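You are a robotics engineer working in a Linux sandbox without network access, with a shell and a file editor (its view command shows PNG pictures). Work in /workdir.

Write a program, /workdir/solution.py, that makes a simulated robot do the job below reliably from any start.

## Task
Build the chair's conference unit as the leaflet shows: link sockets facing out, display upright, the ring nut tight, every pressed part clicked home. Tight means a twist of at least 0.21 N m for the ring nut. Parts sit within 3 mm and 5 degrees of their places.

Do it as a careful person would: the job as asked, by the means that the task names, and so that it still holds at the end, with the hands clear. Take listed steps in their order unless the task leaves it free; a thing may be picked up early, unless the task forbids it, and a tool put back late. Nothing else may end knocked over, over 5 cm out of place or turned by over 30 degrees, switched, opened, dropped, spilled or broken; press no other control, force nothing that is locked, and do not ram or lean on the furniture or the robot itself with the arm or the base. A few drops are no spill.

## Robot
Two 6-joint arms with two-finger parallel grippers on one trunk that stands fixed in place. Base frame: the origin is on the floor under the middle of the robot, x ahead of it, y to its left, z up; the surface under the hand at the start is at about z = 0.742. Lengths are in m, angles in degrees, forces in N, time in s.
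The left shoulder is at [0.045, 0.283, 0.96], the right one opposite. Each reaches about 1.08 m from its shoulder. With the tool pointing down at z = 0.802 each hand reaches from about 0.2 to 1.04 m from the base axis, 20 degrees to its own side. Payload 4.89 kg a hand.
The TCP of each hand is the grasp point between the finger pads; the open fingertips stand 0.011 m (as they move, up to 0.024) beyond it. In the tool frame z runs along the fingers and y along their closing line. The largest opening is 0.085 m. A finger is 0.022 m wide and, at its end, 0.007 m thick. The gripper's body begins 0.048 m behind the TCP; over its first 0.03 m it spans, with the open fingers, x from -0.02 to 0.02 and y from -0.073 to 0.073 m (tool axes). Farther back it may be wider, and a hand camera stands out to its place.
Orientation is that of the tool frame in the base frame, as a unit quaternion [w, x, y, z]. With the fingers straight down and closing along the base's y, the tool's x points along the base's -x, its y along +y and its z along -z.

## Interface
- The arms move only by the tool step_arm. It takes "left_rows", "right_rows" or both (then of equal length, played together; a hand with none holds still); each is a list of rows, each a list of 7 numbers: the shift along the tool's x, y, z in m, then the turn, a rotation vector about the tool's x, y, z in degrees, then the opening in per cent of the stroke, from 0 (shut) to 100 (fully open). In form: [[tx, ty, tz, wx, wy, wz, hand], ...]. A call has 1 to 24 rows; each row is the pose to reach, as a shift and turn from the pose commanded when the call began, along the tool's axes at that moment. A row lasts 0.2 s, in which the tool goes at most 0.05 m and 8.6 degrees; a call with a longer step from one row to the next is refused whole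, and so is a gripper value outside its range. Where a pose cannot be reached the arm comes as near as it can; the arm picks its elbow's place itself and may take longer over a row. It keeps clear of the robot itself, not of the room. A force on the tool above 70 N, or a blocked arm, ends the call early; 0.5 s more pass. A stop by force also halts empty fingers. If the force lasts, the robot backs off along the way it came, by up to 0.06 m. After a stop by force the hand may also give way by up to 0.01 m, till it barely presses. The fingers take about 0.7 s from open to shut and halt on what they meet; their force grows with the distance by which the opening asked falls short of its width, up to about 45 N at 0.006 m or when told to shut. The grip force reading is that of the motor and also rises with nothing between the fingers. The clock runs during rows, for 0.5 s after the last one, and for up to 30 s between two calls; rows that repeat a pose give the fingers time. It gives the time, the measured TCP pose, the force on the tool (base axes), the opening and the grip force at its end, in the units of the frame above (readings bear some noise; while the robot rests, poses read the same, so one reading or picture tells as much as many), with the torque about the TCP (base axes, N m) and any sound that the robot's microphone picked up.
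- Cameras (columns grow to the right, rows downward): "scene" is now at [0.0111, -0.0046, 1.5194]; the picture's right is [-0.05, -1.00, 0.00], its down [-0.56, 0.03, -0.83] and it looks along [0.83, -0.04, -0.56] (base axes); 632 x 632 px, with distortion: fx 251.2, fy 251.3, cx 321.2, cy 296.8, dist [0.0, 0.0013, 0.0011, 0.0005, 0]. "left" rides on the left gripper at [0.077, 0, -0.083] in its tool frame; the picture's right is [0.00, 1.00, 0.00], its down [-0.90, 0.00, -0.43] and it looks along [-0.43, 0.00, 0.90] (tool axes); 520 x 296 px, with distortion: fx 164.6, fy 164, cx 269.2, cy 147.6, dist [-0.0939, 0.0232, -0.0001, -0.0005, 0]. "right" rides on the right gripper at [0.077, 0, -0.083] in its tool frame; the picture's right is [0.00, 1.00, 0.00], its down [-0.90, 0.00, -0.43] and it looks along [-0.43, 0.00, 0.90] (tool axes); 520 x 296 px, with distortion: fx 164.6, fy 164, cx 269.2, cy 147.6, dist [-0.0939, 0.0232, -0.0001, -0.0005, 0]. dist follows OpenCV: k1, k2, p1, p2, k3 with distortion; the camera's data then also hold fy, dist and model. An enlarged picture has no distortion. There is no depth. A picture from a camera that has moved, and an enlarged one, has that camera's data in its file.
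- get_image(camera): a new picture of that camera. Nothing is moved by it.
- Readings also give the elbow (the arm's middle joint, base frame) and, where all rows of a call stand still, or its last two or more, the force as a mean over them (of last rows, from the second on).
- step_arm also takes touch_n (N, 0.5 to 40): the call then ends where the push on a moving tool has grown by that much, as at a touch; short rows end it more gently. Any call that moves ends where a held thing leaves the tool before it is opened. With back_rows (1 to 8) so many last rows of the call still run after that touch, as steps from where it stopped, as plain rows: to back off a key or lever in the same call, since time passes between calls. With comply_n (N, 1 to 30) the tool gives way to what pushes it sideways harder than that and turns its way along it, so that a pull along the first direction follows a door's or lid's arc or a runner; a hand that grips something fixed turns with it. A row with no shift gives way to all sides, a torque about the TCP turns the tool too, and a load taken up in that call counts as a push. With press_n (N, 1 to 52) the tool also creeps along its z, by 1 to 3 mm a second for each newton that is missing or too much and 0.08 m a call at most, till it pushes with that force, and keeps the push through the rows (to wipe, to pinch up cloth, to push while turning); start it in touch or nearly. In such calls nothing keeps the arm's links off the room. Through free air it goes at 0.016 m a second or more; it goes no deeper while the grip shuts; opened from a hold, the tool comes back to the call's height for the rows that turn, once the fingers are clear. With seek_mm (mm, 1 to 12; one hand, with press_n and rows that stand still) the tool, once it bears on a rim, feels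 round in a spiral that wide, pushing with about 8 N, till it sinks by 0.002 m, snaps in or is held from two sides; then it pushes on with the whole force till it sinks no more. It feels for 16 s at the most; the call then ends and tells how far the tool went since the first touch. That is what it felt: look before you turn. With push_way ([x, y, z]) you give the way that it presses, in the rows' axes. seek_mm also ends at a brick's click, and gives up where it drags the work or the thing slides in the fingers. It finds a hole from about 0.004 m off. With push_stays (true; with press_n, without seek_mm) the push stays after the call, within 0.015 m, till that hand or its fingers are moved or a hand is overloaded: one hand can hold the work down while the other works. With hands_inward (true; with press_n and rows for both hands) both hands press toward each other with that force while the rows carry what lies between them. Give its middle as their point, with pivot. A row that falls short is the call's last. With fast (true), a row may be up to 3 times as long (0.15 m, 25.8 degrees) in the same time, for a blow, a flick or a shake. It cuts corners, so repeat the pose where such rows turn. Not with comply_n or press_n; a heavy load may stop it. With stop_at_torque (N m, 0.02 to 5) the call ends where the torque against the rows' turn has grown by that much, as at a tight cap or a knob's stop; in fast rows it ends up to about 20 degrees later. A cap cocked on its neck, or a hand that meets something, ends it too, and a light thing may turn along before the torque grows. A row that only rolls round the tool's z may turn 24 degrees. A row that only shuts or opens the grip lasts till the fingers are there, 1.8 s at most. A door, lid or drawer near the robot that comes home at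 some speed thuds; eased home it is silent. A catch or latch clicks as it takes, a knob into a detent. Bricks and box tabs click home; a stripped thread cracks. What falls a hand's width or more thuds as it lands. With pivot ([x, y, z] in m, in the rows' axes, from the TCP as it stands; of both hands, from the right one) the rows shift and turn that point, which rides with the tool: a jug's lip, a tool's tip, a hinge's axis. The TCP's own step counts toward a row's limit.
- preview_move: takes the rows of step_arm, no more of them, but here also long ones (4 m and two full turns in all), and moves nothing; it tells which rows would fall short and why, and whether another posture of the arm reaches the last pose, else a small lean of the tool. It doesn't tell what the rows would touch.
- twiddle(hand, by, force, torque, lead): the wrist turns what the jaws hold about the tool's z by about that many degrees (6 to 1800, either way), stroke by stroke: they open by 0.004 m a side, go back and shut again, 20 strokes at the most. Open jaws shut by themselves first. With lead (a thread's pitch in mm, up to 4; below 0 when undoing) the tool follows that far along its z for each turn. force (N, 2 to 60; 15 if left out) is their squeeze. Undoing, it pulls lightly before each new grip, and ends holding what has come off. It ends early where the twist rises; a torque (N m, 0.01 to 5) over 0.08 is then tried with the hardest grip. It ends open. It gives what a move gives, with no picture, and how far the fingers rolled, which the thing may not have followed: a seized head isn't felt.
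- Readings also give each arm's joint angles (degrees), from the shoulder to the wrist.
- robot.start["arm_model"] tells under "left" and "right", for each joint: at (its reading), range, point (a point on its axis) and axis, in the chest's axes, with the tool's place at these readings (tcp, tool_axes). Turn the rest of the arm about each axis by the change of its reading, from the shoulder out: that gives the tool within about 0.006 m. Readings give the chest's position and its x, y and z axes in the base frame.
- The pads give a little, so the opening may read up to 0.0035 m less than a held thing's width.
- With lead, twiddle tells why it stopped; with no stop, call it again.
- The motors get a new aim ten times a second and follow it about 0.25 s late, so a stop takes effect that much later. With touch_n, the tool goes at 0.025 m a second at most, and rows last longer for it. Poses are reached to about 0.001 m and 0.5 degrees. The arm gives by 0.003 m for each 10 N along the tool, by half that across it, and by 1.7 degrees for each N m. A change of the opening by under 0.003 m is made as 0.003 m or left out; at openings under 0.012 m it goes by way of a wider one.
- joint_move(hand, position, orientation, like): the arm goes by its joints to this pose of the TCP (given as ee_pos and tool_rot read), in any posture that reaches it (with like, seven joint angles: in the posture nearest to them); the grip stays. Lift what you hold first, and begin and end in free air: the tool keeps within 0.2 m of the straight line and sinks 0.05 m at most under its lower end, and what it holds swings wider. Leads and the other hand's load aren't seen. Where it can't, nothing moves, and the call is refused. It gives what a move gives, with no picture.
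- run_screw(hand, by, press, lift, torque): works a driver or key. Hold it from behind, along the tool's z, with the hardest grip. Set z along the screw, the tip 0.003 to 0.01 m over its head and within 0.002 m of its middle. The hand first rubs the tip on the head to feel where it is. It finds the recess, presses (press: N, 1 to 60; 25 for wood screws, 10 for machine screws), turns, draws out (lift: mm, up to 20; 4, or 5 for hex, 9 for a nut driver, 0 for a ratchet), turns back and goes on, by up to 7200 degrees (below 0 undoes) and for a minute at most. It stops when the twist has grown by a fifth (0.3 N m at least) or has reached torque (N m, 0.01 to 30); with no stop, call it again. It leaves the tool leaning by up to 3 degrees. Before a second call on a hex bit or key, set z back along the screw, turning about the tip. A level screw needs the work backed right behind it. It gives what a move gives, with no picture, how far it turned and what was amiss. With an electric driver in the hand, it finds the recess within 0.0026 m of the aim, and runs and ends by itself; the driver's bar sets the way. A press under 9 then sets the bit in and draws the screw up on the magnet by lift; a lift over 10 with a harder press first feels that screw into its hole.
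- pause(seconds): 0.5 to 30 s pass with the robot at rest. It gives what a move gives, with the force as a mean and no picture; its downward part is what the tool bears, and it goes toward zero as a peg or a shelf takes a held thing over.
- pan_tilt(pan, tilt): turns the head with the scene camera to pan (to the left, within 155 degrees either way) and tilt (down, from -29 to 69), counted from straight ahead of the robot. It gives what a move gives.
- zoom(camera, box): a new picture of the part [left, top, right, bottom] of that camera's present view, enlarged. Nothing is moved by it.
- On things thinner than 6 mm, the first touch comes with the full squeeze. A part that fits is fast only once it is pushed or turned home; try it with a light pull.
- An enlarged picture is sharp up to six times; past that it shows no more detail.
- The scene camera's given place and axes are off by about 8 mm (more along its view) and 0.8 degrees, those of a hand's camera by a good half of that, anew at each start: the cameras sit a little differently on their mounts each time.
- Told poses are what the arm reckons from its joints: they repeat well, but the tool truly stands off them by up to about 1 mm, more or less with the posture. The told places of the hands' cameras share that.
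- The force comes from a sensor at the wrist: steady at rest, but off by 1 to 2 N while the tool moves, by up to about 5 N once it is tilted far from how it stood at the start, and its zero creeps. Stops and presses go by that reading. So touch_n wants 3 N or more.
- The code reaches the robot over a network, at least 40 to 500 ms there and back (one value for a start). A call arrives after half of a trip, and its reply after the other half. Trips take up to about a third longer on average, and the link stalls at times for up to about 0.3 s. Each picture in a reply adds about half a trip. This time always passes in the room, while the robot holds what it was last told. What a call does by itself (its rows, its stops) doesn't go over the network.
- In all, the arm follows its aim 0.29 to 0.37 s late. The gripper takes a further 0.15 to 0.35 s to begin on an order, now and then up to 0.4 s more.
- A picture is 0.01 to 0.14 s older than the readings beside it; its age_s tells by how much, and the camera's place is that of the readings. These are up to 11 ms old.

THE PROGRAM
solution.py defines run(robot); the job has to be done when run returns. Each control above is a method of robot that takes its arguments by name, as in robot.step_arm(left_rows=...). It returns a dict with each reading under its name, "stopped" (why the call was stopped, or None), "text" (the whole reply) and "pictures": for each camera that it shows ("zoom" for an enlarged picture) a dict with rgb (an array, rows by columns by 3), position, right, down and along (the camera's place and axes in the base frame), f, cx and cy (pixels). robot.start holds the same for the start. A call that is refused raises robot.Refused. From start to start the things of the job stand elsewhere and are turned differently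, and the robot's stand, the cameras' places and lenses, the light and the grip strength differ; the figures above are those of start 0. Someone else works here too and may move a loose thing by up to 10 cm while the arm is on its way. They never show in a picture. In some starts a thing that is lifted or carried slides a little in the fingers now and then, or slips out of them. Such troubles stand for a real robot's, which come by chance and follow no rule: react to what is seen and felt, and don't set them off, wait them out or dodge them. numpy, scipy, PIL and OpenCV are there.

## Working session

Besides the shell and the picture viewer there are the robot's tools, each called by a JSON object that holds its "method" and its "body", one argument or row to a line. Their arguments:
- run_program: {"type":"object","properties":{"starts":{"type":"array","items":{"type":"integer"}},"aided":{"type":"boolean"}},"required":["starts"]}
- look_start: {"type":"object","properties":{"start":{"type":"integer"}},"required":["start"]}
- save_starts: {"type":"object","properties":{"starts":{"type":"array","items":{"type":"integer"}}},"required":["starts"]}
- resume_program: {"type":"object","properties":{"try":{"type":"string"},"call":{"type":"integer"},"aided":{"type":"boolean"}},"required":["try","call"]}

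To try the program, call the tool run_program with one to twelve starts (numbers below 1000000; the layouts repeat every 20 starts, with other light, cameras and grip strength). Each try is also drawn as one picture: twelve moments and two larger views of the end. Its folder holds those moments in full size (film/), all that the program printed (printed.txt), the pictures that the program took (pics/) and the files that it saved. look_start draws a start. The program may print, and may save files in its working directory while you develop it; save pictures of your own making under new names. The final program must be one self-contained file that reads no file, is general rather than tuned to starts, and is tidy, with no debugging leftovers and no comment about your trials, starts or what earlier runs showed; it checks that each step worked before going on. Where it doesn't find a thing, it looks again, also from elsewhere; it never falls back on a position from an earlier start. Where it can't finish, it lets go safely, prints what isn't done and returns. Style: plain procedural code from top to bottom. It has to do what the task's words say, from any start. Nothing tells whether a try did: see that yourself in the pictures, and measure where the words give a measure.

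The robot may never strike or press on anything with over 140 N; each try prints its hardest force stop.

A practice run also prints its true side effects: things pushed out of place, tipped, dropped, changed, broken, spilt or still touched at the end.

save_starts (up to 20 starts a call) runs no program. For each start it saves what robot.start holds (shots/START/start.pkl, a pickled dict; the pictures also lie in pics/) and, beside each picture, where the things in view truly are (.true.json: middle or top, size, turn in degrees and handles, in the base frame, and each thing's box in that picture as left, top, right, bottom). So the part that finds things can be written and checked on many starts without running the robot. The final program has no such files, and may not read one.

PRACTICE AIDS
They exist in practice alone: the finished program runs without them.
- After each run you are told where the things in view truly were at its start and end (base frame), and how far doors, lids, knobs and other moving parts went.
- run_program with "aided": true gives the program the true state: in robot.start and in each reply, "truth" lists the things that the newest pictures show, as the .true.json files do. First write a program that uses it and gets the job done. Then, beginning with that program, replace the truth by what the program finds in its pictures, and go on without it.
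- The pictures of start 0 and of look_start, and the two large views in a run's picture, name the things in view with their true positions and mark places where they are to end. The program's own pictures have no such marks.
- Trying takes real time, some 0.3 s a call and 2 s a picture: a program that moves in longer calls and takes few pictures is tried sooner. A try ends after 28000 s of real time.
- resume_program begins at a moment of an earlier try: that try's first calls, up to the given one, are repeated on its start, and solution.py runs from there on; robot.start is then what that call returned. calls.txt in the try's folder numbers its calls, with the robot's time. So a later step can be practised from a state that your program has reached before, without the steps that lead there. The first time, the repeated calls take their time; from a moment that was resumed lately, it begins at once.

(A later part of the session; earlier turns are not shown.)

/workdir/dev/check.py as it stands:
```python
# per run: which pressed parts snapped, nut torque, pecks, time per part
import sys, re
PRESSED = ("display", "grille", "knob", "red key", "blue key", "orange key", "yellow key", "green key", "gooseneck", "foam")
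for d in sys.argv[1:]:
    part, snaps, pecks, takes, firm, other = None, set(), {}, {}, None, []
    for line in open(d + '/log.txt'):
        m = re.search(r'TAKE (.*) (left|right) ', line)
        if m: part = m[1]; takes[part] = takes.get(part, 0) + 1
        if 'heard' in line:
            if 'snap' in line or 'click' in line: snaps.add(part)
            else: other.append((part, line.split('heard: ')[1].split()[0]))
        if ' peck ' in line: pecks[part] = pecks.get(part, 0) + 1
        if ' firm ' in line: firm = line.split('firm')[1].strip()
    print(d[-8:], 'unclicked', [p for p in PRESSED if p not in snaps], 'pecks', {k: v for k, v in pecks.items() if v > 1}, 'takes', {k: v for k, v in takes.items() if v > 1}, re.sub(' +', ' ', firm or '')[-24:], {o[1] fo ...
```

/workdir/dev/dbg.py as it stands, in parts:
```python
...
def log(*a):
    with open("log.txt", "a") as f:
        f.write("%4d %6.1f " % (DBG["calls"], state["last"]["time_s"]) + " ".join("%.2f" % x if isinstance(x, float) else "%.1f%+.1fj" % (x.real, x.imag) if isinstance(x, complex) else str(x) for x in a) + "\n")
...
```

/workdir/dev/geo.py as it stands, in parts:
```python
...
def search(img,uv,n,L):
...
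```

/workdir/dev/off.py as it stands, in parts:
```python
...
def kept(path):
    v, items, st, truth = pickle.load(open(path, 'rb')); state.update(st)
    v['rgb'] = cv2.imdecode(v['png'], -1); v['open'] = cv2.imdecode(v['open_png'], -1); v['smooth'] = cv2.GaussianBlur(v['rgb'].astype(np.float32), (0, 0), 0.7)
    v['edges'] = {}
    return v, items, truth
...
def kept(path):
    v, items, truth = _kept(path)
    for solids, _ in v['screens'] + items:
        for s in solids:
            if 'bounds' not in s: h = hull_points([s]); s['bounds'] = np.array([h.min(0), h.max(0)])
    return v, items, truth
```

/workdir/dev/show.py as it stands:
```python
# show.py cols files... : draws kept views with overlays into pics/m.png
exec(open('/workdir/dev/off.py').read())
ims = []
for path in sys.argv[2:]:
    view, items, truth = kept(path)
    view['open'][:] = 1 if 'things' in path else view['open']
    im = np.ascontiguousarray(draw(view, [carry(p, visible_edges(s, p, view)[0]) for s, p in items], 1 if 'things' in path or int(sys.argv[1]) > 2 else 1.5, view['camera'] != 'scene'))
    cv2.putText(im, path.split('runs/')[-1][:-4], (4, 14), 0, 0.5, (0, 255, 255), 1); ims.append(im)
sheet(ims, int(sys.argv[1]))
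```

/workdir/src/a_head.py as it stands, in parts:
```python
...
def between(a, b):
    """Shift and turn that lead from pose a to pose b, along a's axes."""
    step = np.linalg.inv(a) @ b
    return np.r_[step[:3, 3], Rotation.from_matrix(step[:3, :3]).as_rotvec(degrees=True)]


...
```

{"method": "run_program", "body": {
  "starts": [208,219,212,226,233,239,248,204,211,214]
}}

```text
start 208: the program ran to its end; ended at 1096 s after 622 calls; force stops 0; side effects: none; picture: runs/031_start208/film.png
truly, at the start (base frame, m): unit shell middle [0.873, 0.092, 0.768], turned -71.0 degrees; steel ballast middle [0.946, -0.082, 0.753], turned -78.0 degrees; main board middle [0.727, 0.31, 0.751], turned -117.0 degrees; link socket block middle [0.935, -0.159, 0.752], turned -65.0 degrees; link socket block middle [0.872, -0.247, 0.752], turned -107.0 degrees; loudspeaker driver middle [0.951, -0.313, 0.757], turned -98.0 degrees; top cover middle [0.925, 0.333, 0.753], turned -94.0 degrees; display module middle [0.818, 0.478, 0.749], turned -109.0 degrees; ring nut middle [0.856, -0.069, 0.747], turned -65.0 degrees; speaker grille middle [0.838, -0.14, 0.749], turned -103.0 degrees; green vote key middle [0.77, -0.116, 0.748], turned -100.0 degrees; yellow vote key middle [0.726, -0.071, 0.748], turned -79.0 degrees; orange vote key middle [0.78, -0.058, 0.748], turned -78.0 degrees; blue priority key middle [0.811, -0.231, 0.748], turned -47.0 degrees; red talk key middle [0.672, -0.276, 0.748], turned -92.0 degrees; volume knob middle [0.888, -0.204, 0.75], turned -94.0 degrees
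truly, at the end (base frame, m): unit shell middle [0.873, 0.093, 0.768], turned -71.0 degrees; main board middle [0.885, 0.054, 0.764], turned -72.0 degrees; link socket block middle [0.935, 0.12, 0.758], turned -73.0 degrees; loudspeaker driver middle [0.885, 0.158, 0.763], turned -59.0 degrees; top cover middle [0.888, 0.098, 0.782], turned -71.0 degrees; display module middle [0.905, 0.061, 0.774], turned -71.0 degrees; ring nut middle [0.954, 0.042, 0.789], turned -95.0 degrees; speaker grille middle [0.884, 0.158, 0.787], turned -76.0 degrees; green vote key middle [0.823, 0.161, 0.79], turned -111.0 degrees; yellow vote key middle [0.832, 0.134, 0.79], turned -91.0 degrees; orange vote key middle [0.841, 0.108, 0.791], turned -59.0 degrees; blue priority key middle [0.854, 0.072, 0.79], turned -72.0 degrees; red talk key middle [0.87, 0.024, 0.79], turned -71.0 degrees; volume knob middle [0.929, 0.121, 0.792], turned -74.0 degrees; short gooseneck middle [0.954, 0.042, 0.914], turned 168.0 degrees; foam windshield middle [0.954, 0.042, 1.037], turned -78.0 degrees
SLIP board [877.3  89.6 851.7]
Trouble: the left arm was stopped: stopped in row 7 (left hand): the held thing left the tool; the commanded 
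Trouble: the board is not rightly in the fingers
SLIP None [ 769.5 -311.1  781.5]
The conference unit is built.
t=1096 calls=622 cpu=67

start 219: the program ran to its end; ended at 1170 s after 649 calls; force stops 1, the hardest at 84 N; side effects: none; picture: runs/031_start219/film.png
truly, at the start (base frame, m): unit shell middle [0.886, 0.012, 0.768], turned -88.0 degrees; steel ballast middle [0.907, -0.172, 0.753], turned -97.0 degrees; main board middle [0.742, 0.237, 0.751], turned -96.0 degrees; link socket block middle [0.909, -0.277, 0.752], turned -63.0 degrees; link socket block middle [0.973, -0.305, 0.752], turned -79.0 degrees; loudspeaker driver middle [0.959, -0.431, 0.757], turned -132.0 degrees; top cover middle [0.961, 0.245, 0.753], turned -107.0 degrees; display module middle [0.818, 0.378, 0.749], turned -125.0 degrees; ring nut middle [0.843, -0.14, 0.747], turned -100.0 degrees; speaker grille middle [0.824, -0.263, 0.749], turned -111.0 degrees; green vote key middle [0.723, -0.164, 0.748], turned -70.0 degrees; yellow vote key middle [0.763, -0.223, 0.748], turned -87.0 degrees; orange vote key middle [0.844, -0.197, 0.748], turned -123.0 degrees; blue priority key middle [0.699, -0.216, 0.748], turned -103.0 degrees; red talk key middle [0.685, -0.302, 0.748], turned -95.0 degrees; volume knob middle [0.799, -0.327, 0.75], turned -122.0 degrees
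truly, at the end (base frame, m): unit shell middle [0.886, 0.011, 0.768], turned -88.0 degrees; steel ballast middle [0.862, 0.061, 0.759], turned -88.0 degrees; main board middle [0.887, -0.029, 0.764], turned -89.0 degrees; link socket block middle [0.953, 0.02, 0.758], turned -89.0 degrees; link socket block middle [0.955, -0.018, 0.758], turned -87.0 degrees; loudspeaker driver middle [0.916, 0.07, 0.763], turned -85.0 degrees; top cover middle [0.902, 0.011, 0.782], turned -88.0 degrees; display module middle [0.908, -0.029, 0.774], turned -88.0 degrees; ring nut middle [0.949, -0.061, 0.789], turned -103.0 degrees; speaker grille middle [0.916, 0.07, 0.787], turned -79.0 degrees; green vote key middle [0.859, 0.09, 0.79], turned -38.0 degrees; yellow vote key middle [0.86, 0.062, 0.791], turned -40.0 degrees; orange vote key middle [0.861, 0.034, 0.791], turned -106.0 degrees; blue priority key middle [0.862, -0.004, 0.791], turned -88.0 degrees; red talk key middle [0.864, -0.054, 0.79], turned -88.0 degrees; volume knob middle [0.948, 0.021, 0.792], turned -90.0 degrees
Trouble: the board is not rightly in the fingers
Trouble: the display has slid in the fingers
SLIP display [815.9 378.4 792.3]
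Trouble: the left arm was stopped: stopped in row 6 (left hand): the held thing left the tool; the commanded 
SLIP display [852.3 100.7 848.5]
Trouble: the left arm was stopped: stopped in row 7 (left hand): the held thing left the tool; the commanded 
The conference unit is built.
t=1169 calls=649 cpu=74

start 212: the program ran to its end; ended at 1188 s after 653 calls; force stops 0; side effects: none; picture: runs/031_start212/film.png
truly, at the start (base frame, m): unit shell middle [0.905, 0.116, 0.768], turned -107.0 degrees; steel ballast middle [0.982, -0.088, 0.753], turned -126.0 degrees; main board middle [0.742, 0.257, 0.751], turned -88.0 degrees; link socket block middle [1.003, -0.158, 0.752], turned -94.0 degrees; link socket block middle [0.94, -0.229, 0.752], turned -116.0 degrees; loudspeaker driver middle [0.927, -0.288, 0.757], turned -113.0 degrees; top cover middle [0.961, 0.393, 0.753], turned -84.0 degrees; display module middle [0.758, 0.452, 0.749], turned -73.0 degrees; ring nut middle [0.917, -0.055, 0.747], turned -102.0 degrees; speaker grille middle [0.875, -0.157, 0.749], turned -89.0 degrees; green vote key middle [0.857, -0.091, 0.748], turned -106.0 degrees; yellow vote key middle [0.768, -0.098, 0.748], turned -105.0 degrees; orange vote key middle [0.842, -0.056, 0.748], turned -97.0 degrees; blue priority key middle [0.798, -0.273, 0.748], turned -83.0 degrees; red talk key middle [0.751, -0.285, 0.748], turned -84.0 degrees; volume knob middle [0.823, -0.229, 0.75], turned -78.0 degrees
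truly, at the end (base frame, m): unit shell middle [0.904, 0.117, 0.768], turned -107.0 degrees; steel ballast middle [0.898, 0.171, 0.759], turned -107.0 degrees; main board middle [0.893, 0.078, 0.764], turned -107.0 degrees; link socket block middle [0.971, 0.103, 0.758], turned -108.0 degrees; link socket block middle [0.96, 0.066, 0.758], turned -106.0 degrees; loudspeaker driver middle [0.952, 0.162, 0.763], turned -70.0 degrees; top cover middle [0.92, 0.112, 0.782], turned -107.0 degrees; display module middle [0.913, 0.072, 0.774], turned -107.0 degrees; ring nut middle [0.941, 0.028, 0.789], turned -115.0 degrees; speaker grille middle [0.953, 0.163, 0.787], turned -75.0 degrees; green vote key middle [0.904, 0.201, 0.791], turned -34.0 degrees; yellow vote key middle [0.896, 0.174, 0.79], turned -33.0 degrees; orange vote key middle [0.888, 0.147, 0.79], turned -69.0 degrees; blue priority key middle [0.877, 0.111, 0.791], turned -107.0 degrees; red talk key middle [0.862, 0.063, 0.79], turned -107.0 degrees; volume knob middle [0.967, 0.107, 0.792], turned -49.0 degrees
SLIP nut [912.7 -53.5 851.3]
Trouble: the left arm was stopped: stopped in row 5 (left hand): the held thing left the tool; the commanded 
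The conference unit is built.
t=1188 calls=653 cpu=56

start 226: the program ran to its end; ended at 904 s after 551 calls; force stops 0; side effects: none; picture: runs/031_start226/film.png
truly, at the start (base frame, m): unit shell middle [0.846, 0.057, 0.768], turned -111.0 degrees; steel ballast middle [0.953, -0.137, 0.753], turned -118.0 degrees; main board middle [0.77, 0.275, 0.751], turned -88.0 degrees; link socket block middle [1.0, -0.227, 0.752], turned -93.0 degrees; link socket block middle [0.934, -0.204, 0.752], turned -95.0 degrees; loudspeaker driver middle [0.967, -0.331, 0.757], turned -75.0 degrees; top cover middle [0.942, 0.317, 0.753], turned -91.0 degrees; display module middle [0.734, 0.403, 0.749], turned -72.0 degrees; ring nut middle [0.866, -0.128, 0.747], turned -75.0 degrees; speaker grille middle [0.843, -0.19, 0.749], turned -93.0 degrees; green vote key middle [0.706, -0.154, 0.748], turned -68.0 degrees; yellow vote key middle [0.778, -0.252, 0.748], turned -92.0 degrees; orange vote key middle [0.798, -0.106, 0.748], turned -94.0 degrees; blue priority key middle [0.723, -0.207, 0.748], turned -59.0 degrees; red talk key middle [0.882, -0.265, 0.748], turned -80.0 degrees; volume knob middle [0.81, -0.292, 0.75], turned -90.0 degrees
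truly, at the end (base frame, m): unit shell middle [0.846, 0.057, 0.768], turned -111.0 degrees; main board middle [0.832, 0.019, 0.764], turned -111.0 degrees; link socket block middle [0.912, 0.038, 0.758], turned -110.0 degrees; loudspeaker driver middle [0.897, 0.099, 0.763], turned -50.0 degrees; top cover middle [0.861, 0.051, 0.782], turned -110.0 degrees; display module middle [0.852, 0.011, 0.774], turned -110.0 degrees; ring nut middle [0.877, -0.034, 0.789], turned -103.0 degrees; speaker grille middle [0.897, 0.099, 0.787], turned -68.0 degrees; green vote key middle [0.851, 0.14, 0.791], turned 2.0 degrees; yellow vote key middle [0.841, 0.114, 0.791], turned -52.0 degrees; orange vote key middle [0.831, 0.087, 0.791], turned -84.0 degrees; blue priority key middle [0.818, 0.052, 0.791], turned -111.0 degrees; red talk key middle [0.801, 0.005, 0.79], turned -110.0 degrees; volume knob middle [0.907, 0.042, 0.792], turned -50.0 degrees; short gooseneck middle [0.877, -0.034, 0.914], turned 160.0 degrees; foam windshield middle [0.877, -0.034, 1.037], turned -35.0 degrees
Trouble: the display is not rightly in the fingers
SLIP None [ 803.4 -336.5  781.8]
The conference unit is built.
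t=904 calls=551 cpu=49

start 233: the program ran to its end; ended at 846 s after 538 calls; force stops 0; side effects: none; picture: runs/031_start233/film.png
truly, at the start (base frame, m): unit shell middle [0.877, 0.046, 0.768], turned -93.0 degrees; steel ballast middle [0.93, -0.146, 0.753], turned -70.0 degrees; main board middle [0.789, 0.247, 0.751], turned -109.0 degrees; link socket block middle [1.011, -0.172, 0.752], turned -102.0 degrees; link socket block middle [0.982, -0.245, 0.752], turned -76.0 degrees; loudspeaker driver middle [0.969, -0.373, 0.757], turned -83.0 degrees; top cover middle [0.965, 0.296, 0.753], turned -112.0 degrees; display module middle [0.775, 0.388, 0.749], turned -115.0 degrees; ring nut middle [0.836, -0.164, 0.747], turned -99.0 degrees; speaker grille middle [0.84, -0.244, 0.749], turned -105.0 degrees; green vote key middle [0.835, -0.12, 0.748], turned -63.0 degrees; yellow vote key middle [0.638, -0.138, 0.748], turned -87.0 degrees; orange vote key middle [0.776, -0.084, 0.748], turned -70.0 degrees; blue priority key middle [0.676, -0.196, 0.748], turned -70.0 degrees; red talk key middle [0.651, -0.304, 0.748], turned -70.0 degrees; volume knob middle [0.871, -0.329, 0.75], turned -90.0 degrees
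truly, at the end (base frame, m): unit shell middle [0.876, 0.045, 0.768], turned -94.0 degrees; main board middle [0.874, 0.006, 0.764], turned -94.0 degrees; loudspeaker driver middle [0.912, 0.101, 0.763], turned -56.0 degrees; top cover middle [0.892, 0.044, 0.782], turned -94.0 degrees; display module middle [0.895, 0.004, 0.774], turned -93.0 degrees; ring nut middle [0.932, -0.032, 0.789], turned -96.0 degrees; speaker grille middle [0.912, 0.101, 0.787], turned -93.0 degrees; green vote key middle [0.857, 0.126, 0.791], turned -37.0 degrees; yellow vote key middle [0.855, 0.098, 0.791], turned -60.0 degrees; orange vote key middle [0.853, 0.071, 0.79], turned -58.0 degrees; blue priority key middle [0.851, 0.033, 0.791], turned -94.0 degrees; red talk key middle [0.847, -0.017, 0.79], turned -93.0 degrees; volume knob middle [0.939, 0.049, 0.792], turned -64.0 degrees; short gooseneck middle [0.932, -0.032, 0.914], turned -169.0 degrees; foam windshield middle [0.932, -0.032, 1.037], turned -65.0 degrees
The conference unit is built.
t=846 calls=538 cpu=26

start 239: the program ran to its end; ended at 1012 s after 532 calls; force stops 0; side effects: none; picture: runs/031_start239/film.png
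truly, at the start (base frame, m): unit shell middle [0.886, 0.012, 0.768], turned -88.0 degrees; steel ballast middle [0.907, -0.172, 0.753], turned -97.0 degrees; main board middle [0.742, 0.237, 0.751], turned -96.0 degrees; link socket block middle [0.909, -0.277, 0.752], turned -63.0 degrees; link socket block middle [0.973, -0.305, 0.752], turned -79.0 degrees; loudspeaker driver middle [0.959, -0.431, 0.757], turned -132.0 degrees; top cover middle [0.961, 0.245, 0.753], turned -107.0 degrees; display module middle [0.818, 0.378, 0.749], turned -125.0 degrees; ring nut middle [0.843, -0.14, 0.747], turned -100.0 degrees; speaker grille middle [0.824, -0.263, 0.749], turned -111.0 degrees; green vote key middle [0.723, -0.164, 0.748], turned -70.0 degrees; yellow vote key middle [0.763, -0.223, 0.748], turned -87.0 degrees; orange vote key middle [0.844, -0.197, 0.748], turned -123.0 degrees; blue priority key middle [0.699, -0.216, 0.748], turned -103.0 degrees; red talk key middle [0.685, -0.302, 0.748], turned -95.0 degrees; volume knob middle [0.799, -0.327, 0.75], turned -122.0 degrees
truly, at the end (base frame, m): unit shell middle [0.886, 0.012, 0.768], turned -88.0 degrees; main board middle [0.886, -0.028, 0.764], turned -88.0 degrees; link socket block middle [0.953, 0.02, 0.758], turned -88.0 degrees; loudspeaker driver middle [0.916, 0.071, 0.763], turned -86.0 degrees; top cover middle [0.902, 0.012, 0.782], turned -88.0 degrees; display module middle [0.907, -0.027, 0.774], turned -88.0 degrees; ring nut middle [0.949, -0.06, 0.789], turned -107.0 degrees; speaker grille middle [0.916, 0.071, 0.787], turned -80.0 degrees; green vote key middle [0.858, 0.091, 0.791], turned -38.0 degrees; yellow vote key middle [0.859, 0.063, 0.791], turned -40.0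 degrees; orange vote key middle [0.86, 0.035, 0.791], turned -106.0 degrees; blue priority key middle [0.862, -0.003, 0.791], turned -88.0 degrees; red talk key middle [0.864, -0.053, 0.791], turned -88.0 degrees; volume knob middle [0.948, 0.022, 0.792], turned -91.0 degrees; short gooseneck middle [0.949, -0.06, 0.914], turned -163.0 degrees; foam windshield middle [0.949, -0.06, 1.037], turned -121.0 degrees
The conference unit is built.
t=1012 calls=532 cpu=26

start 248: the program ran to its end; ended at 898 s after 591 calls; force stops 0; side effects: none; picture: runs/031_start248/film.png
truly, at the start (base frame, m): unit shell middle [0.873, 0.092, 0.768], turned -71.0 degrees; steel ballast middle [0.946, -0.083, 0.753], turned -78.0 degrees; main board middle [0.727, 0.309, 0.751], turned -117.0 degrees; link socket block middle [0.935, -0.159, 0.752], turned -65.0 degrees; link socket block middle [0.872, -0.247, 0.752], turned -107.0 degrees; loudspeaker driver middle [0.951, -0.314, 0.757], turned -98.0 degrees; top cover middle [0.925, 0.332, 0.753], turned -94.0 degrees; display module middle [0.818, 0.478, 0.749], turned -109.0 degrees; ring nut middle [0.856, -0.069, 0.747], turned -65.0 degrees; speaker grille middle [0.838, -0.141, 0.749], turned -103.0 degrees; green vote key middle [0.77, -0.116, 0.748], turned -100.0 degrees; yellow vote key middle [0.726, -0.071, 0.748], turned -79.0 degrees; orange vote key middle [0.78, -0.058, 0.748], turned -78.0 degrees; blue priority key middle [0.811, -0.231, 0.748], turned -47.0 degrees; red talk key middle [0.671, -0.276, 0.748], turned -92.0 degrees; volume knob middle [0.888, -0.205, 0.75], turned -94.0 degrees
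truly, at the end (base frame, m): unit shell middle [0.873, 0.092, 0.768], turned -71.0 degrees; main board middle [0.886, 0.053, 0.764], turned -72.0 degrees; link socket block middle [0.936, 0.119, 0.758], turned -74.0 degrees; loudspeaker driver middle [0.886, 0.157, 0.763], turned -65.0 degrees; top cover middle [0.889, 0.097, 0.782], turned -71.0 degrees; display module middle [0.906, 0.06, 0.774], turned -71.0 degrees; ring nut middle [0.954, 0.041, 0.789], turned -84.0 degrees; speaker grille middle [0.885, 0.157, 0.787], turned -83.0 degrees; green vote key middle [0.824, 0.16, 0.791], turned -111.0 degrees; yellow vote key middle [0.833, 0.133, 0.79], turned -91.0 degrees; orange vote key middle [0.842, 0.107, 0.79], turned -59.0 degrees; blue priority key middle [0.855, 0.071, 0.79], turned -71.0 degrees; red talk key middle [0.871, 0.023, 0.79], turned -71.0 degrees; volume knob middle [0.93, 0.12, 0.792], turned -60.0 degrees; short gooseneck middle [0.954, 0.041, 0.914], turned 169.0 degrees; foam windshield middle [0.954, 0.041, 1.037], turned -78.0 degrees
Trouble: the board is not rightly in the fingers
SLIP None [ 768.3 -312.2  780. ]
SLIP None [ 768.3 -312.2  780.1]
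SLIP None [ 768.3 -312.1  780.2]
The conference unit is built.
t=898 calls=591 cpu=39

start 204: the program ran to its end; ended at 998 s after 631 calls; force stops 0; side effects: none; picture: runs/031_start204/film.png
truly, at the start (base frame, m): unit shell middle [0.856, 0.142, 0.768], turned -83.0 degrees; steel ballast middle [0.907, -0.055, 0.753], turned -91.0 degrees; main board middle [0.751, 0.338, 0.751], turned -109.0 degrees; link socket block middle [0.922, -0.113, 0.752], turned -82.0 degrees; link socket block middle [0.928, -0.171, 0.752], turned -116.0 degrees; loudspeaker driver middle [0.959, -0.25, 0.757], turned -106.0 degrees; top cover middle [0.964, 0.407, 0.753], turned -90.0 degrees; display module middle [0.842, 0.501, 0.749], turned -113.0 degrees; ring nut middle [0.816, -0.023, 0.747], turned -83.0 degrees; speaker grille middle [0.84, -0.111, 0.749], turned -93.0 degrees; green vote key middle [0.701, -0.093, 0.748], turned -115.0 degrees; yellow vote key middle [0.771, -0.138, 0.748], turned -115.0 degrees; orange vote key middle [0.753, 0.006, 0.748], turned -99.0 degrees; blue priority key middle [0.819, -0.171, 0.748], turned -66.0 degrees; red talk key middle [0.702, -0.147, 0.748], turned -74.0 degrees; volume knob middle [0.903, -0.246, 0.75], turned -69.0 degrees
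truly, at the end (base frame, m): unit shell middle [0.855, 0.142, 0.768], turned -83.0 degrees; steel ballast middle [0.827, 0.19, 0.759], turned -83.0 degrees; main board middle [0.859, 0.102, 0.764], turned -83.0 degrees; link socket block middle [0.926, 0.12, 0.758], turned -83.0 degrees; link socket block middle [0.922, 0.157, 0.758], turned -84.0 degrees; loudspeaker driver middle [0.88, 0.204, 0.763], turned -70.0 degrees; top cover middle [0.871, 0.144, 0.782], turned -83.0 degrees; display module middle [0.88, 0.105, 0.774], turned -82.0 degrees; ring nut middle [0.924, 0.077, 0.789], turned -98.0 degrees; speaker grille middle [0.88, 0.204, 0.787], turned -65.0 degrees; green vote key middle [0.82, 0.218, 0.791], turned -141.0 degrees; yellow vote key middle [0.824, 0.19, 0.791], turned -138.0 degrees; orange vote key middle [0.828, 0.163, 0.791], turned -92.0 degrees; blue priority key middle [0.832, 0.125, 0.79], turned -83.0 degrees; red talk key middle [0.839, 0.075, 0.791], turned -82.0 degrees; volume knob middle [0.916, 0.158, 0.792], turned -29.0 degrees
Trouble: the board is not rightly in the fingers
SLIP grille [827.8  19.8 851.2]
Trouble: the left arm was stopped: stopped in row 4 (left hand): the held thing left the tool; the commanded 
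Trouble: the gooseneck is not rightly in the fingers
The conference unit is built.
t=998 calls=631 cpu=67

start 211: the program ran to its end; ended at 1109 s after 635 calls; force stops 0; side effects: none; picture: runs/031_start211/film.png
truly, at the start (base frame, m): unit shell middle [0.857, 0.104, 0.768], turned -87.0 degrees; steel ballast middle [0.972, -0.098, 0.753], turned -65.0 degrees; main board middle [0.739, 0.313, 0.751], turned -97.0 degrees; link socket block middle [1.008, -0.2, 0.752], turned -47.0 degrees; link socket block middle [0.9, -0.28, 0.752], turned -103.0 degrees; loudspeaker driver middle [0.999, -0.317, 0.757], turned -71.0 degrees; top cover middle [0.972, 0.336, 0.753], turned -92.0 degrees; display module middle [0.852, 0.381, 0.749], turned -113.0 degrees; ring nut middle [0.842, -0.052, 0.747], turned -99.0 degrees; speaker grille middle [0.869, -0.127, 0.749], turned -105.0 degrees; green vote key middle [0.759, -0.128, 0.748], turned -98.0 degrees; yellow vote key middle [0.773, -0.227, 0.748], turned -96.0 degrees; orange vote key middle [0.77, -0.032, 0.748], turned -74.0 degrees; blue priority key middle [0.691, -0.165, 0.748], turned -110.0 degrees; red talk key middle [0.688, -0.316, 0.748], turned -95.0 degrees; volume knob middle [0.723, -0.224, 0.75], turned -82.0 degrees
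truly, at the end (base frame, m): unit shell middle [0.856, 0.105, 0.768], turned -87.0 degrees; main board middle [0.858, 0.065, 0.764], turned -86.0 degrees; link socket block middle [0.923, 0.115, 0.758], turned -89.0 degrees; loudspeaker driver middle [0.884, 0.166, 0.763], turned 103.0 degrees; top cover middle [0.872, 0.107, 0.782], turned -87.0 degrees; display module middle [0.879, 0.067, 0.774], turned -86.0 degrees; ring nut middle [0.921, 0.035, 0.789], turned -90.0 degrees; speaker grille middle [0.885, 0.166, 0.787], turned -71.0 degrees; green vote key middle [0.827, 0.184, 0.791], turned -125.0 degrees; yellow vote key middle [0.828, 0.156, 0.791], turned -108.0 degrees; orange vote key middle [0.83, 0.129, 0.79], turned -55.0 degrees; blue priority key middle [0.832, 0.091, 0.791], turned -87.0 degrees; red talk key middle [0.835, 0.041, 0.79], turned -87.0 degrees; volume knob middle [0.918, 0.117, 0.792], turned -64.0 degrees; short gooseneck middle [0.921, 0.035, 0.914], turned 168.0 degrees; foam windshield middle [0.921, 0.035, 1.037], turned -42.0 degrees
SLIP driver [881.6 161.4 849.2]
Trouble: the right arm was stopped: stopped in row 14 (right hand): the held thing left the tool; the command
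The conference unit is built.
t=1109 calls=635 cpu=65

start 214: the program ran to its end; ended at 840 s after 538 calls; force stops 0; side effects: none; picture: runs/031_start214/film.png
truly, at the start (base frame, m): unit shell middle [0.874, -0.027, 0.768], turned -104.0 degrees; steel ballast middle [0.924, -0.276, 0.753], turned -68.0 degrees; main board middle [0.755, 0.105, 0.751], turned -110.0 degrees; link socket block middle [0.93, -0.35, 0.752], turned -97.0 degrees; link socket block middle [0.833, -0.435, 0.752], turned -108.0 degrees; loudspeaker driver middle [0.973, -0.451, 0.757], turned -77.0 degrees; top cover middle [1.015, 0.212, 0.753], turned -93.0 degrees; display module middle [0.814, 0.268, 0.749], turned -119.0 degrees; ring nut middle [0.832, -0.238, 0.747], turned -141.0 degrees; speaker grille middle [0.832, -0.318, 0.749], turned -117.0 degrees; yellow vote key middle [0.71, -0.302, 0.748], turned -79.0 degrees; orange vote key middle [0.788, -0.19, 0.748], turned -82.0 degrees; blue priority key middle [0.633, -0.276, 0.748], turned -106.0 degrees; red talk key middle [0.719, -0.474, 0.748], turned -101.0 degrees; volume knob middle [0.759, -0.367, 0.75], turned -112.0 degrees; short gooseneck middle [0.684, -0.122, 0.751], turned 94.0 degrees
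truly, at the end (base frame, m): unit shell middle [0.874, -0.027, 0.768], turned -104.0 degrees; steel ballast middle [0.865, 0.027, 0.759], turned -104.0 degrees; main board middle [0.864, -0.066, 0.764], turned -103.0 degrees; link socket block middle [0.932, -0.075, 0.758], turned -104.0 degrees; link socket block middle [0.942, -0.038, 0.758], turned -106.0 degrees; loudspeaker driver middle [0.919, 0.021, 0.763], turned -31.0 degrees; top cover middle [0.89, -0.031, 0.782], turned -104.0 degrees; display module middle [0.884, -0.071, 0.774], turned -104.0 degrees; ring nut middle [0.915, -0.113, 0.789], turned -131.0 degrees; speaker grille middle [0.92, 0.021, 0.787], turned -87.0 degrees; yellow vote key middle [0.863, 0.029, 0.791], turned -33.0 degrees; orange vote key middle [0.857, 0.002, 0.791], turned -66.0 degrees; blue priority key middle [0.847, -0.035, 0.79], turned -104.0 degrees; red talk key middle [0.835, -0.084, 0.79], turned -104.0 degrees; volume knob middle [0.937, -0.035, 0.792], turned -96.0 degrees; short gooseneck middle [0.915, -0.113, 0.914], turned -165.0 degrees
Trouble: the board is not rightly in the fingers
The conference unit is built.
t=840 calls=538 cpu=38
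```

```bash
cd /workdir && python3 dev/check.py runs/031_* | cut -c1-200; for s in 208 219 248 204 214; do echo == $s; grep -B4 -A6 "TROUBLE the board is not rightly" runs/031_start$s/log.txt | grep -E "seen|shut|grip|ROUND|TAKE" | cut -c1-130; done; echo; grep -B7 -A12 -E "! .*(force|blocked)" runs/031_start219/log.txt | cut -c1-190 | head -50
```

```text
start204 unclicked [] pecks {} takes {'board': 2, 'grille': 2, 'gooseneck': 2} 18 0.3 0.35] after -0.01 set()
start208 unclicked [] pecks {} takes {'board': 4} 0. 0.23 0.33] after 0.01 set()
start211 unclicked [] pecks {} takes {'driver': 4} 0. 0.25 0.36] after 0.02 set()
start212 unclicked [] pecks {} takes {'driver': 2, 'socket 1': 2, 'socket 2': 2, 'nut': 2} [0. 0.35] after -0.00 set()
start214 unclicked [] pecks {} takes {'board': 2} [0. 0.36] after 0.03 set()
start219 unclicked [] pecks {} takes {'board': 2, 'display': 3} [0. 0.34] after 0.00 {'thud'}
start226 unclicked [] pecks {} takes {'display': 2} 0. 0.33 0.39] after 0.00 set()
start233 unclicked [] pecks {} takes {} 8 0.28 0.38] after -0.04 set()
start239 unclicked [] pecks {} takes {} [0. 0.37] after -0.04 set()
start248 unclicked [] pecks {} takes {'board': 2} 29 0.31 0.38] after 0.01 set()
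== 208
 221  393.9 seen [ 0.12  0.01  0.   -0.    0.    0.03] 0.95 T-
 224  400.6 shut 28.00 41.80 [-0.05 -0.16  0.24  0.21  0.14 -0.04]
 225  400.6 gripped [ 0.04  0.01 -0.12  0.06  0.19  0.12] 0.89 slide 0.10 0.06 T-
 226  402.4 grip 28.00 0.10
 245  434.5 ROUND board [771.48 300.01 750.9 ] 100.00
== 219
 157  263.1 seen [-0.18  1.15  0.    0.    0.    0.23] 0.90 T-
 161  271.4 shut 0.00 36.50 [-0.86  0.43 -1.41  0.09  0.05  0.01]
 161  271.4 grip 0.00 36.50
 181  307.2 ROUND board [748.55 238.71 752.03] 100.00
== 248
 153  218.8 TAKE board left 3 15 15 3.76
 157  229.6 seen [ 0.27 -0.07  0.   -0.    0.    0.17] 0.95 T-
 160  235.6 shut 0.00 31.20 [-0.02  0.21 -0.06 -0.02  0.12  0.08]
 160  235.6 grip 0.00 31.20
 179  263.9 ROUND board [684.76 382.71 751.6 ] 100.00
== 204
 156  228.1 TAKE board left 1 5 5 2.32
 160  239.4 seen [ 2.37 -0.99  0.   -0.   -0.    0.39] 0.90 T-
 163  245.2 shut 0.00 36.90 [-0.29 -0.1  -2.55 -0.16 -0.09 -0.19]
 163  245.2 grip 0.00 36.90
 183  276.6 ROUND board [752.73 340.34 752.07] 100.00
== 214
 155  225.7 TAKE board right 2 10 10 1.17
 157  228.8 seen [-0.34  0.68  0.   -0.    0.   -0.01] 0.92 T-
 160  235.1 shut 0.00 34.50 [-0.09  0.03 -0.04  0.03  0.1   0.24]
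 160  235.1 grip 0.00 34.50
 180  265.4 ROUND board [753.69 173.78 752.06] 100.00

 146  248.1   push [0.61 0.64 0.66] [-0.9 -0.2  5.1] [ 0.13 -0.48 -3.16]
 147  249.4   push [0.81 0.54 0.66] [-2.3 -1.  10.3] [-0.29 -0.43 -6.32]
 147  249.4 peck 0 0.66 
 151  254.8 unit [ 0.06  0.04 -0.14  0.01  0.02 -0.04] 0.79
 152  254.8 SEATED socket 2 [-0.14 -0.47  0.99 -0.71 -0.48 -0.08] 0.86 T-
 155  259.4 TAKE board right 4 20 20 4.77
 157  263.1 seen [-0.18  1.15  0.    0.    0.    0.23] 0.90 T-
 160  270.1 !  stopped in row 2 (right hand): the force on the tool passed its limit at 84 N (the readings are from after the stop); the commanded pose is now the measured one
 161  271.4 shut 0.00 36.50 [-0.86  0.43 -1.41  0.09  0.05  0.01]
 161  271.4 grip 0.00 36.50
 161  271.4 TROUBLE the board is not rightly in the fingers
 162  271.4 TRUTH []
 175  284.8 trace scene [-0.37  0.29 -0.    0.    0.   -0.4 ] 0.87
 175  284.8 THINGS missing [] {'shell': (902, 12, -87), 'cover': (963, 245, -107), 'leaflet': (1100, -20, -117), 'board': (748, 238, -98), 'gooseneck': (656, -202, -9), 'display': (818, 378,
 181  307.2 ROUND board [748.55 238.71 752.03] 100.00
 181  307.2 lies [(0, 741, 0.94, 611), (0, 741, 0.32, -250)]
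 181  307.2 INSPECT board [748.55 238.71 752.03] [748.63 238.75 750.01] 0.13 0.94 []
 181  307.2 TAKE board left 4 20 20 3.26
 183  316.7 seen [ 0.11  0.16 -0.    0.   -0.    0.02] 0.94 T-
 186  323.7 shut 28.10 45.00 [ 0.2  -0.14  0.13 -0.15  0.09  0.02]
```

```bash
cd /workdir && export OMP_NUM_THREADS=1 && A=runs/031_start219; B=runs/031_start204; python3 dev/show.py 2 $A/v_0157_takeboard.pkl $A/v_0162_trouble.pkl $B/v_0160_takeboard.pkl $B/v_0164_trouble.pkl; python3 - <<'EOF'
exec(open('/workdir/dev/off.py').read())
for R in ('runs/031_start219', 'runs/031_start204'):
    ps = [kept(f)[1][0][1] for f in sorted(glob.glob(R + '/v_*_takeboard.pkl'))]
    print(between(ps[0], ps[1]))
EOF
grep -h "CAL" $A/log.txt $B/log.txt | cut -c1-150
```

```text
[-1.86  6.53 -2.28 -0.05 -0.12 -2.74]
[-0.73  0.1   0.05  0.04 -0.03  0.19]
  26   48.6 CAL left [-2.72  0.51  1.84 -0.25  0.47  0.32] [901.63  12.72 740.96] -87.41
  52   96.9 CAL right [-1.68  0.92  5.07 -0.28  0.19  0.42] [902.53  12.59 743.38] -87.46
  26   46.4 CAL left [ -0.4   -2.28 -10.54  -0.28  -0.17  -0.14] [871.84 144.36 743.78] -82.50
  52   88.7 CAL right [ 0.14 -1.59 -5.53  0.32 -0.12 -0.  ] [872.24 145.61 743.42] -82.77
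```

View /workdir/pics/m.png

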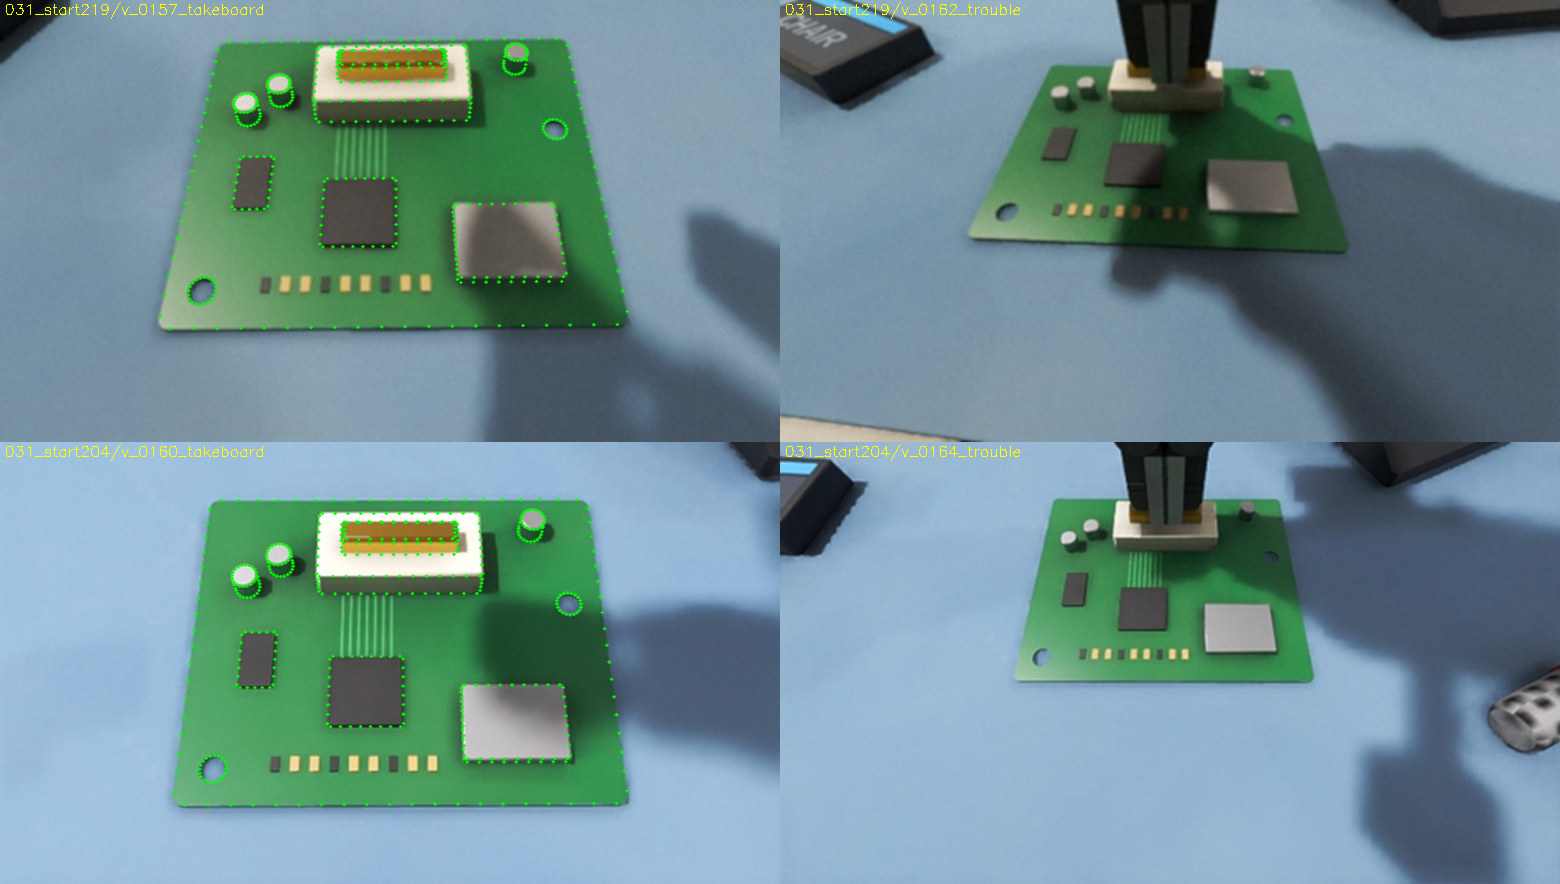

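```bash
cd /workdir && python3 - <<'EOF'
import glob,re
import numpy as np
rows=[]; allz=[]
for p in sorted(glob.glob('runs/02[4-7]_*/log.txt')+glob.glob('runs/031_*/log.txt')):
    L=open(p).read().splitlines(); z={}
    for k,l in enumerate(L):
        if ' CAL ' in l: z[l.split()[3]]=float(l.split('[')[2].split(']')[0].split()[2]); allz.append(z[l.split()[3]])
        m=re.search(r'TAKE board (left|right) \d+ (\d+)',l)
        if m:
            s=[x for x in L[k:k+6] if ' shut ' in x]
            if s: rows.append((z[m[1]],int(m[2]),s[0].split()[3],s[0].split('[')[1].split()[2],p[14:-8]))
print(np.mean(allz),np.std(allz),np.min(allz),np.max(allz),len(allz))
for r in sorted(rows)[:5]+sorted(rows)[-12:]: print(r)
print([r for r in rows if float(r[2])<27])
EOF
grep -n '"heights"\|"table"' src/*.py | cut -c1-190
```

```text
742.437419354839 0.8675486453787511 740.72 745.32 93
(740.72, 5, '28.10', '-0.32', '135')
(740.75, 0, '28.10', '-0.56', '107')
(740.84, 20, '28.10', '-0.34', '214')
(740.96, 20, '28.10', '0.13', '219')
(741.1, 10, '27.90', '0.1', '132')
(743.18, 0, '27.90', '0.07', '127')
(743.21, 10, '28.10', '0.04', '121')
(743.28, 0, '27.90', '0.66', '138')
(743.38, 20, '0.00', '-1.41', '219')
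(743.41, 10, '0.00', '-0.04', '214')
(743.46, 20, '0.00', '-1.58', '6639')
(743.5, 0, '28.00', '-0.22', '208')
(743.5, 10, '28.00', '0.24', '208')
(743.5, 15, '28.00', '0.27', '208')
(743.5, 20, '27.20', '-0.21', '208')
(743.78, 5, '0.00', '-2.55', '204')
(743.78, 10, '27.50', '0.29', '204')
[(742.06, 10, '0.00', '-0.03', '3012'), (743.46, 20, '0.00', '-1.58', '6639'), (743.78, 5, '0.00', '-2.55', '204'), (743.41, 10, '0.00', '-0.04', '214'), (743.38, 20, '0.00', '-1.41', '219'), (742.02, 15, '0.00', '-0.06', '248')]
src/a_head.py:73:    return shift(x, y, state["table"]) @ turn(z=yaw)
src/c_model.py:110:    return shift(z=state["table"] - carry(pose, points)[:, 2].min()) @ pose
src/d_arm.py:125:    level = state["table"] + (365 if "gooseneck" in state["built"] else 108)
src/d_arm.py:161:    state["hand"], state["table"] = hand, state["heights"].get(hand, state["table"])
src/f_find.py:107:    spots = np.stack(np.meshgrid(np.arange(300, 1300, 2), np.arange(-900, 1000, 2), state["table"]), axis=-1).reshape(-1, 3)
src/g_look.py:84:            place = np.r_[state["shoulder"][hand][:2] * [1, 0.6] + [800, 0], state["table"]]
src/g_look.py:112:    state["table"] = state["heights"][hand] = state["heights"]["scene"] = state["where"]["shell"][2, 3]
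src/g_look.py:142:    state["table"] = state["where"]["shell"][2, 3] = state["heights"]["scene"]
src/h_plan.py:63:                if depth <= min(deepest, 10 - abs(aside)) and lowest > state["table"] + 1.4:
src/h_plan.py:95:    return min(*room, carry(pose, hull_points(solids[:3]))[:, 2].min() - state["table"] - 5)
src/h_seek.py:51:    points, heights = obstacles(but), np.full((800, 800), state["table"], np.float32)
src/h_seek.py:61:    if floating or sunk or skin[:, 2].min() < state["table"] - 3:
```

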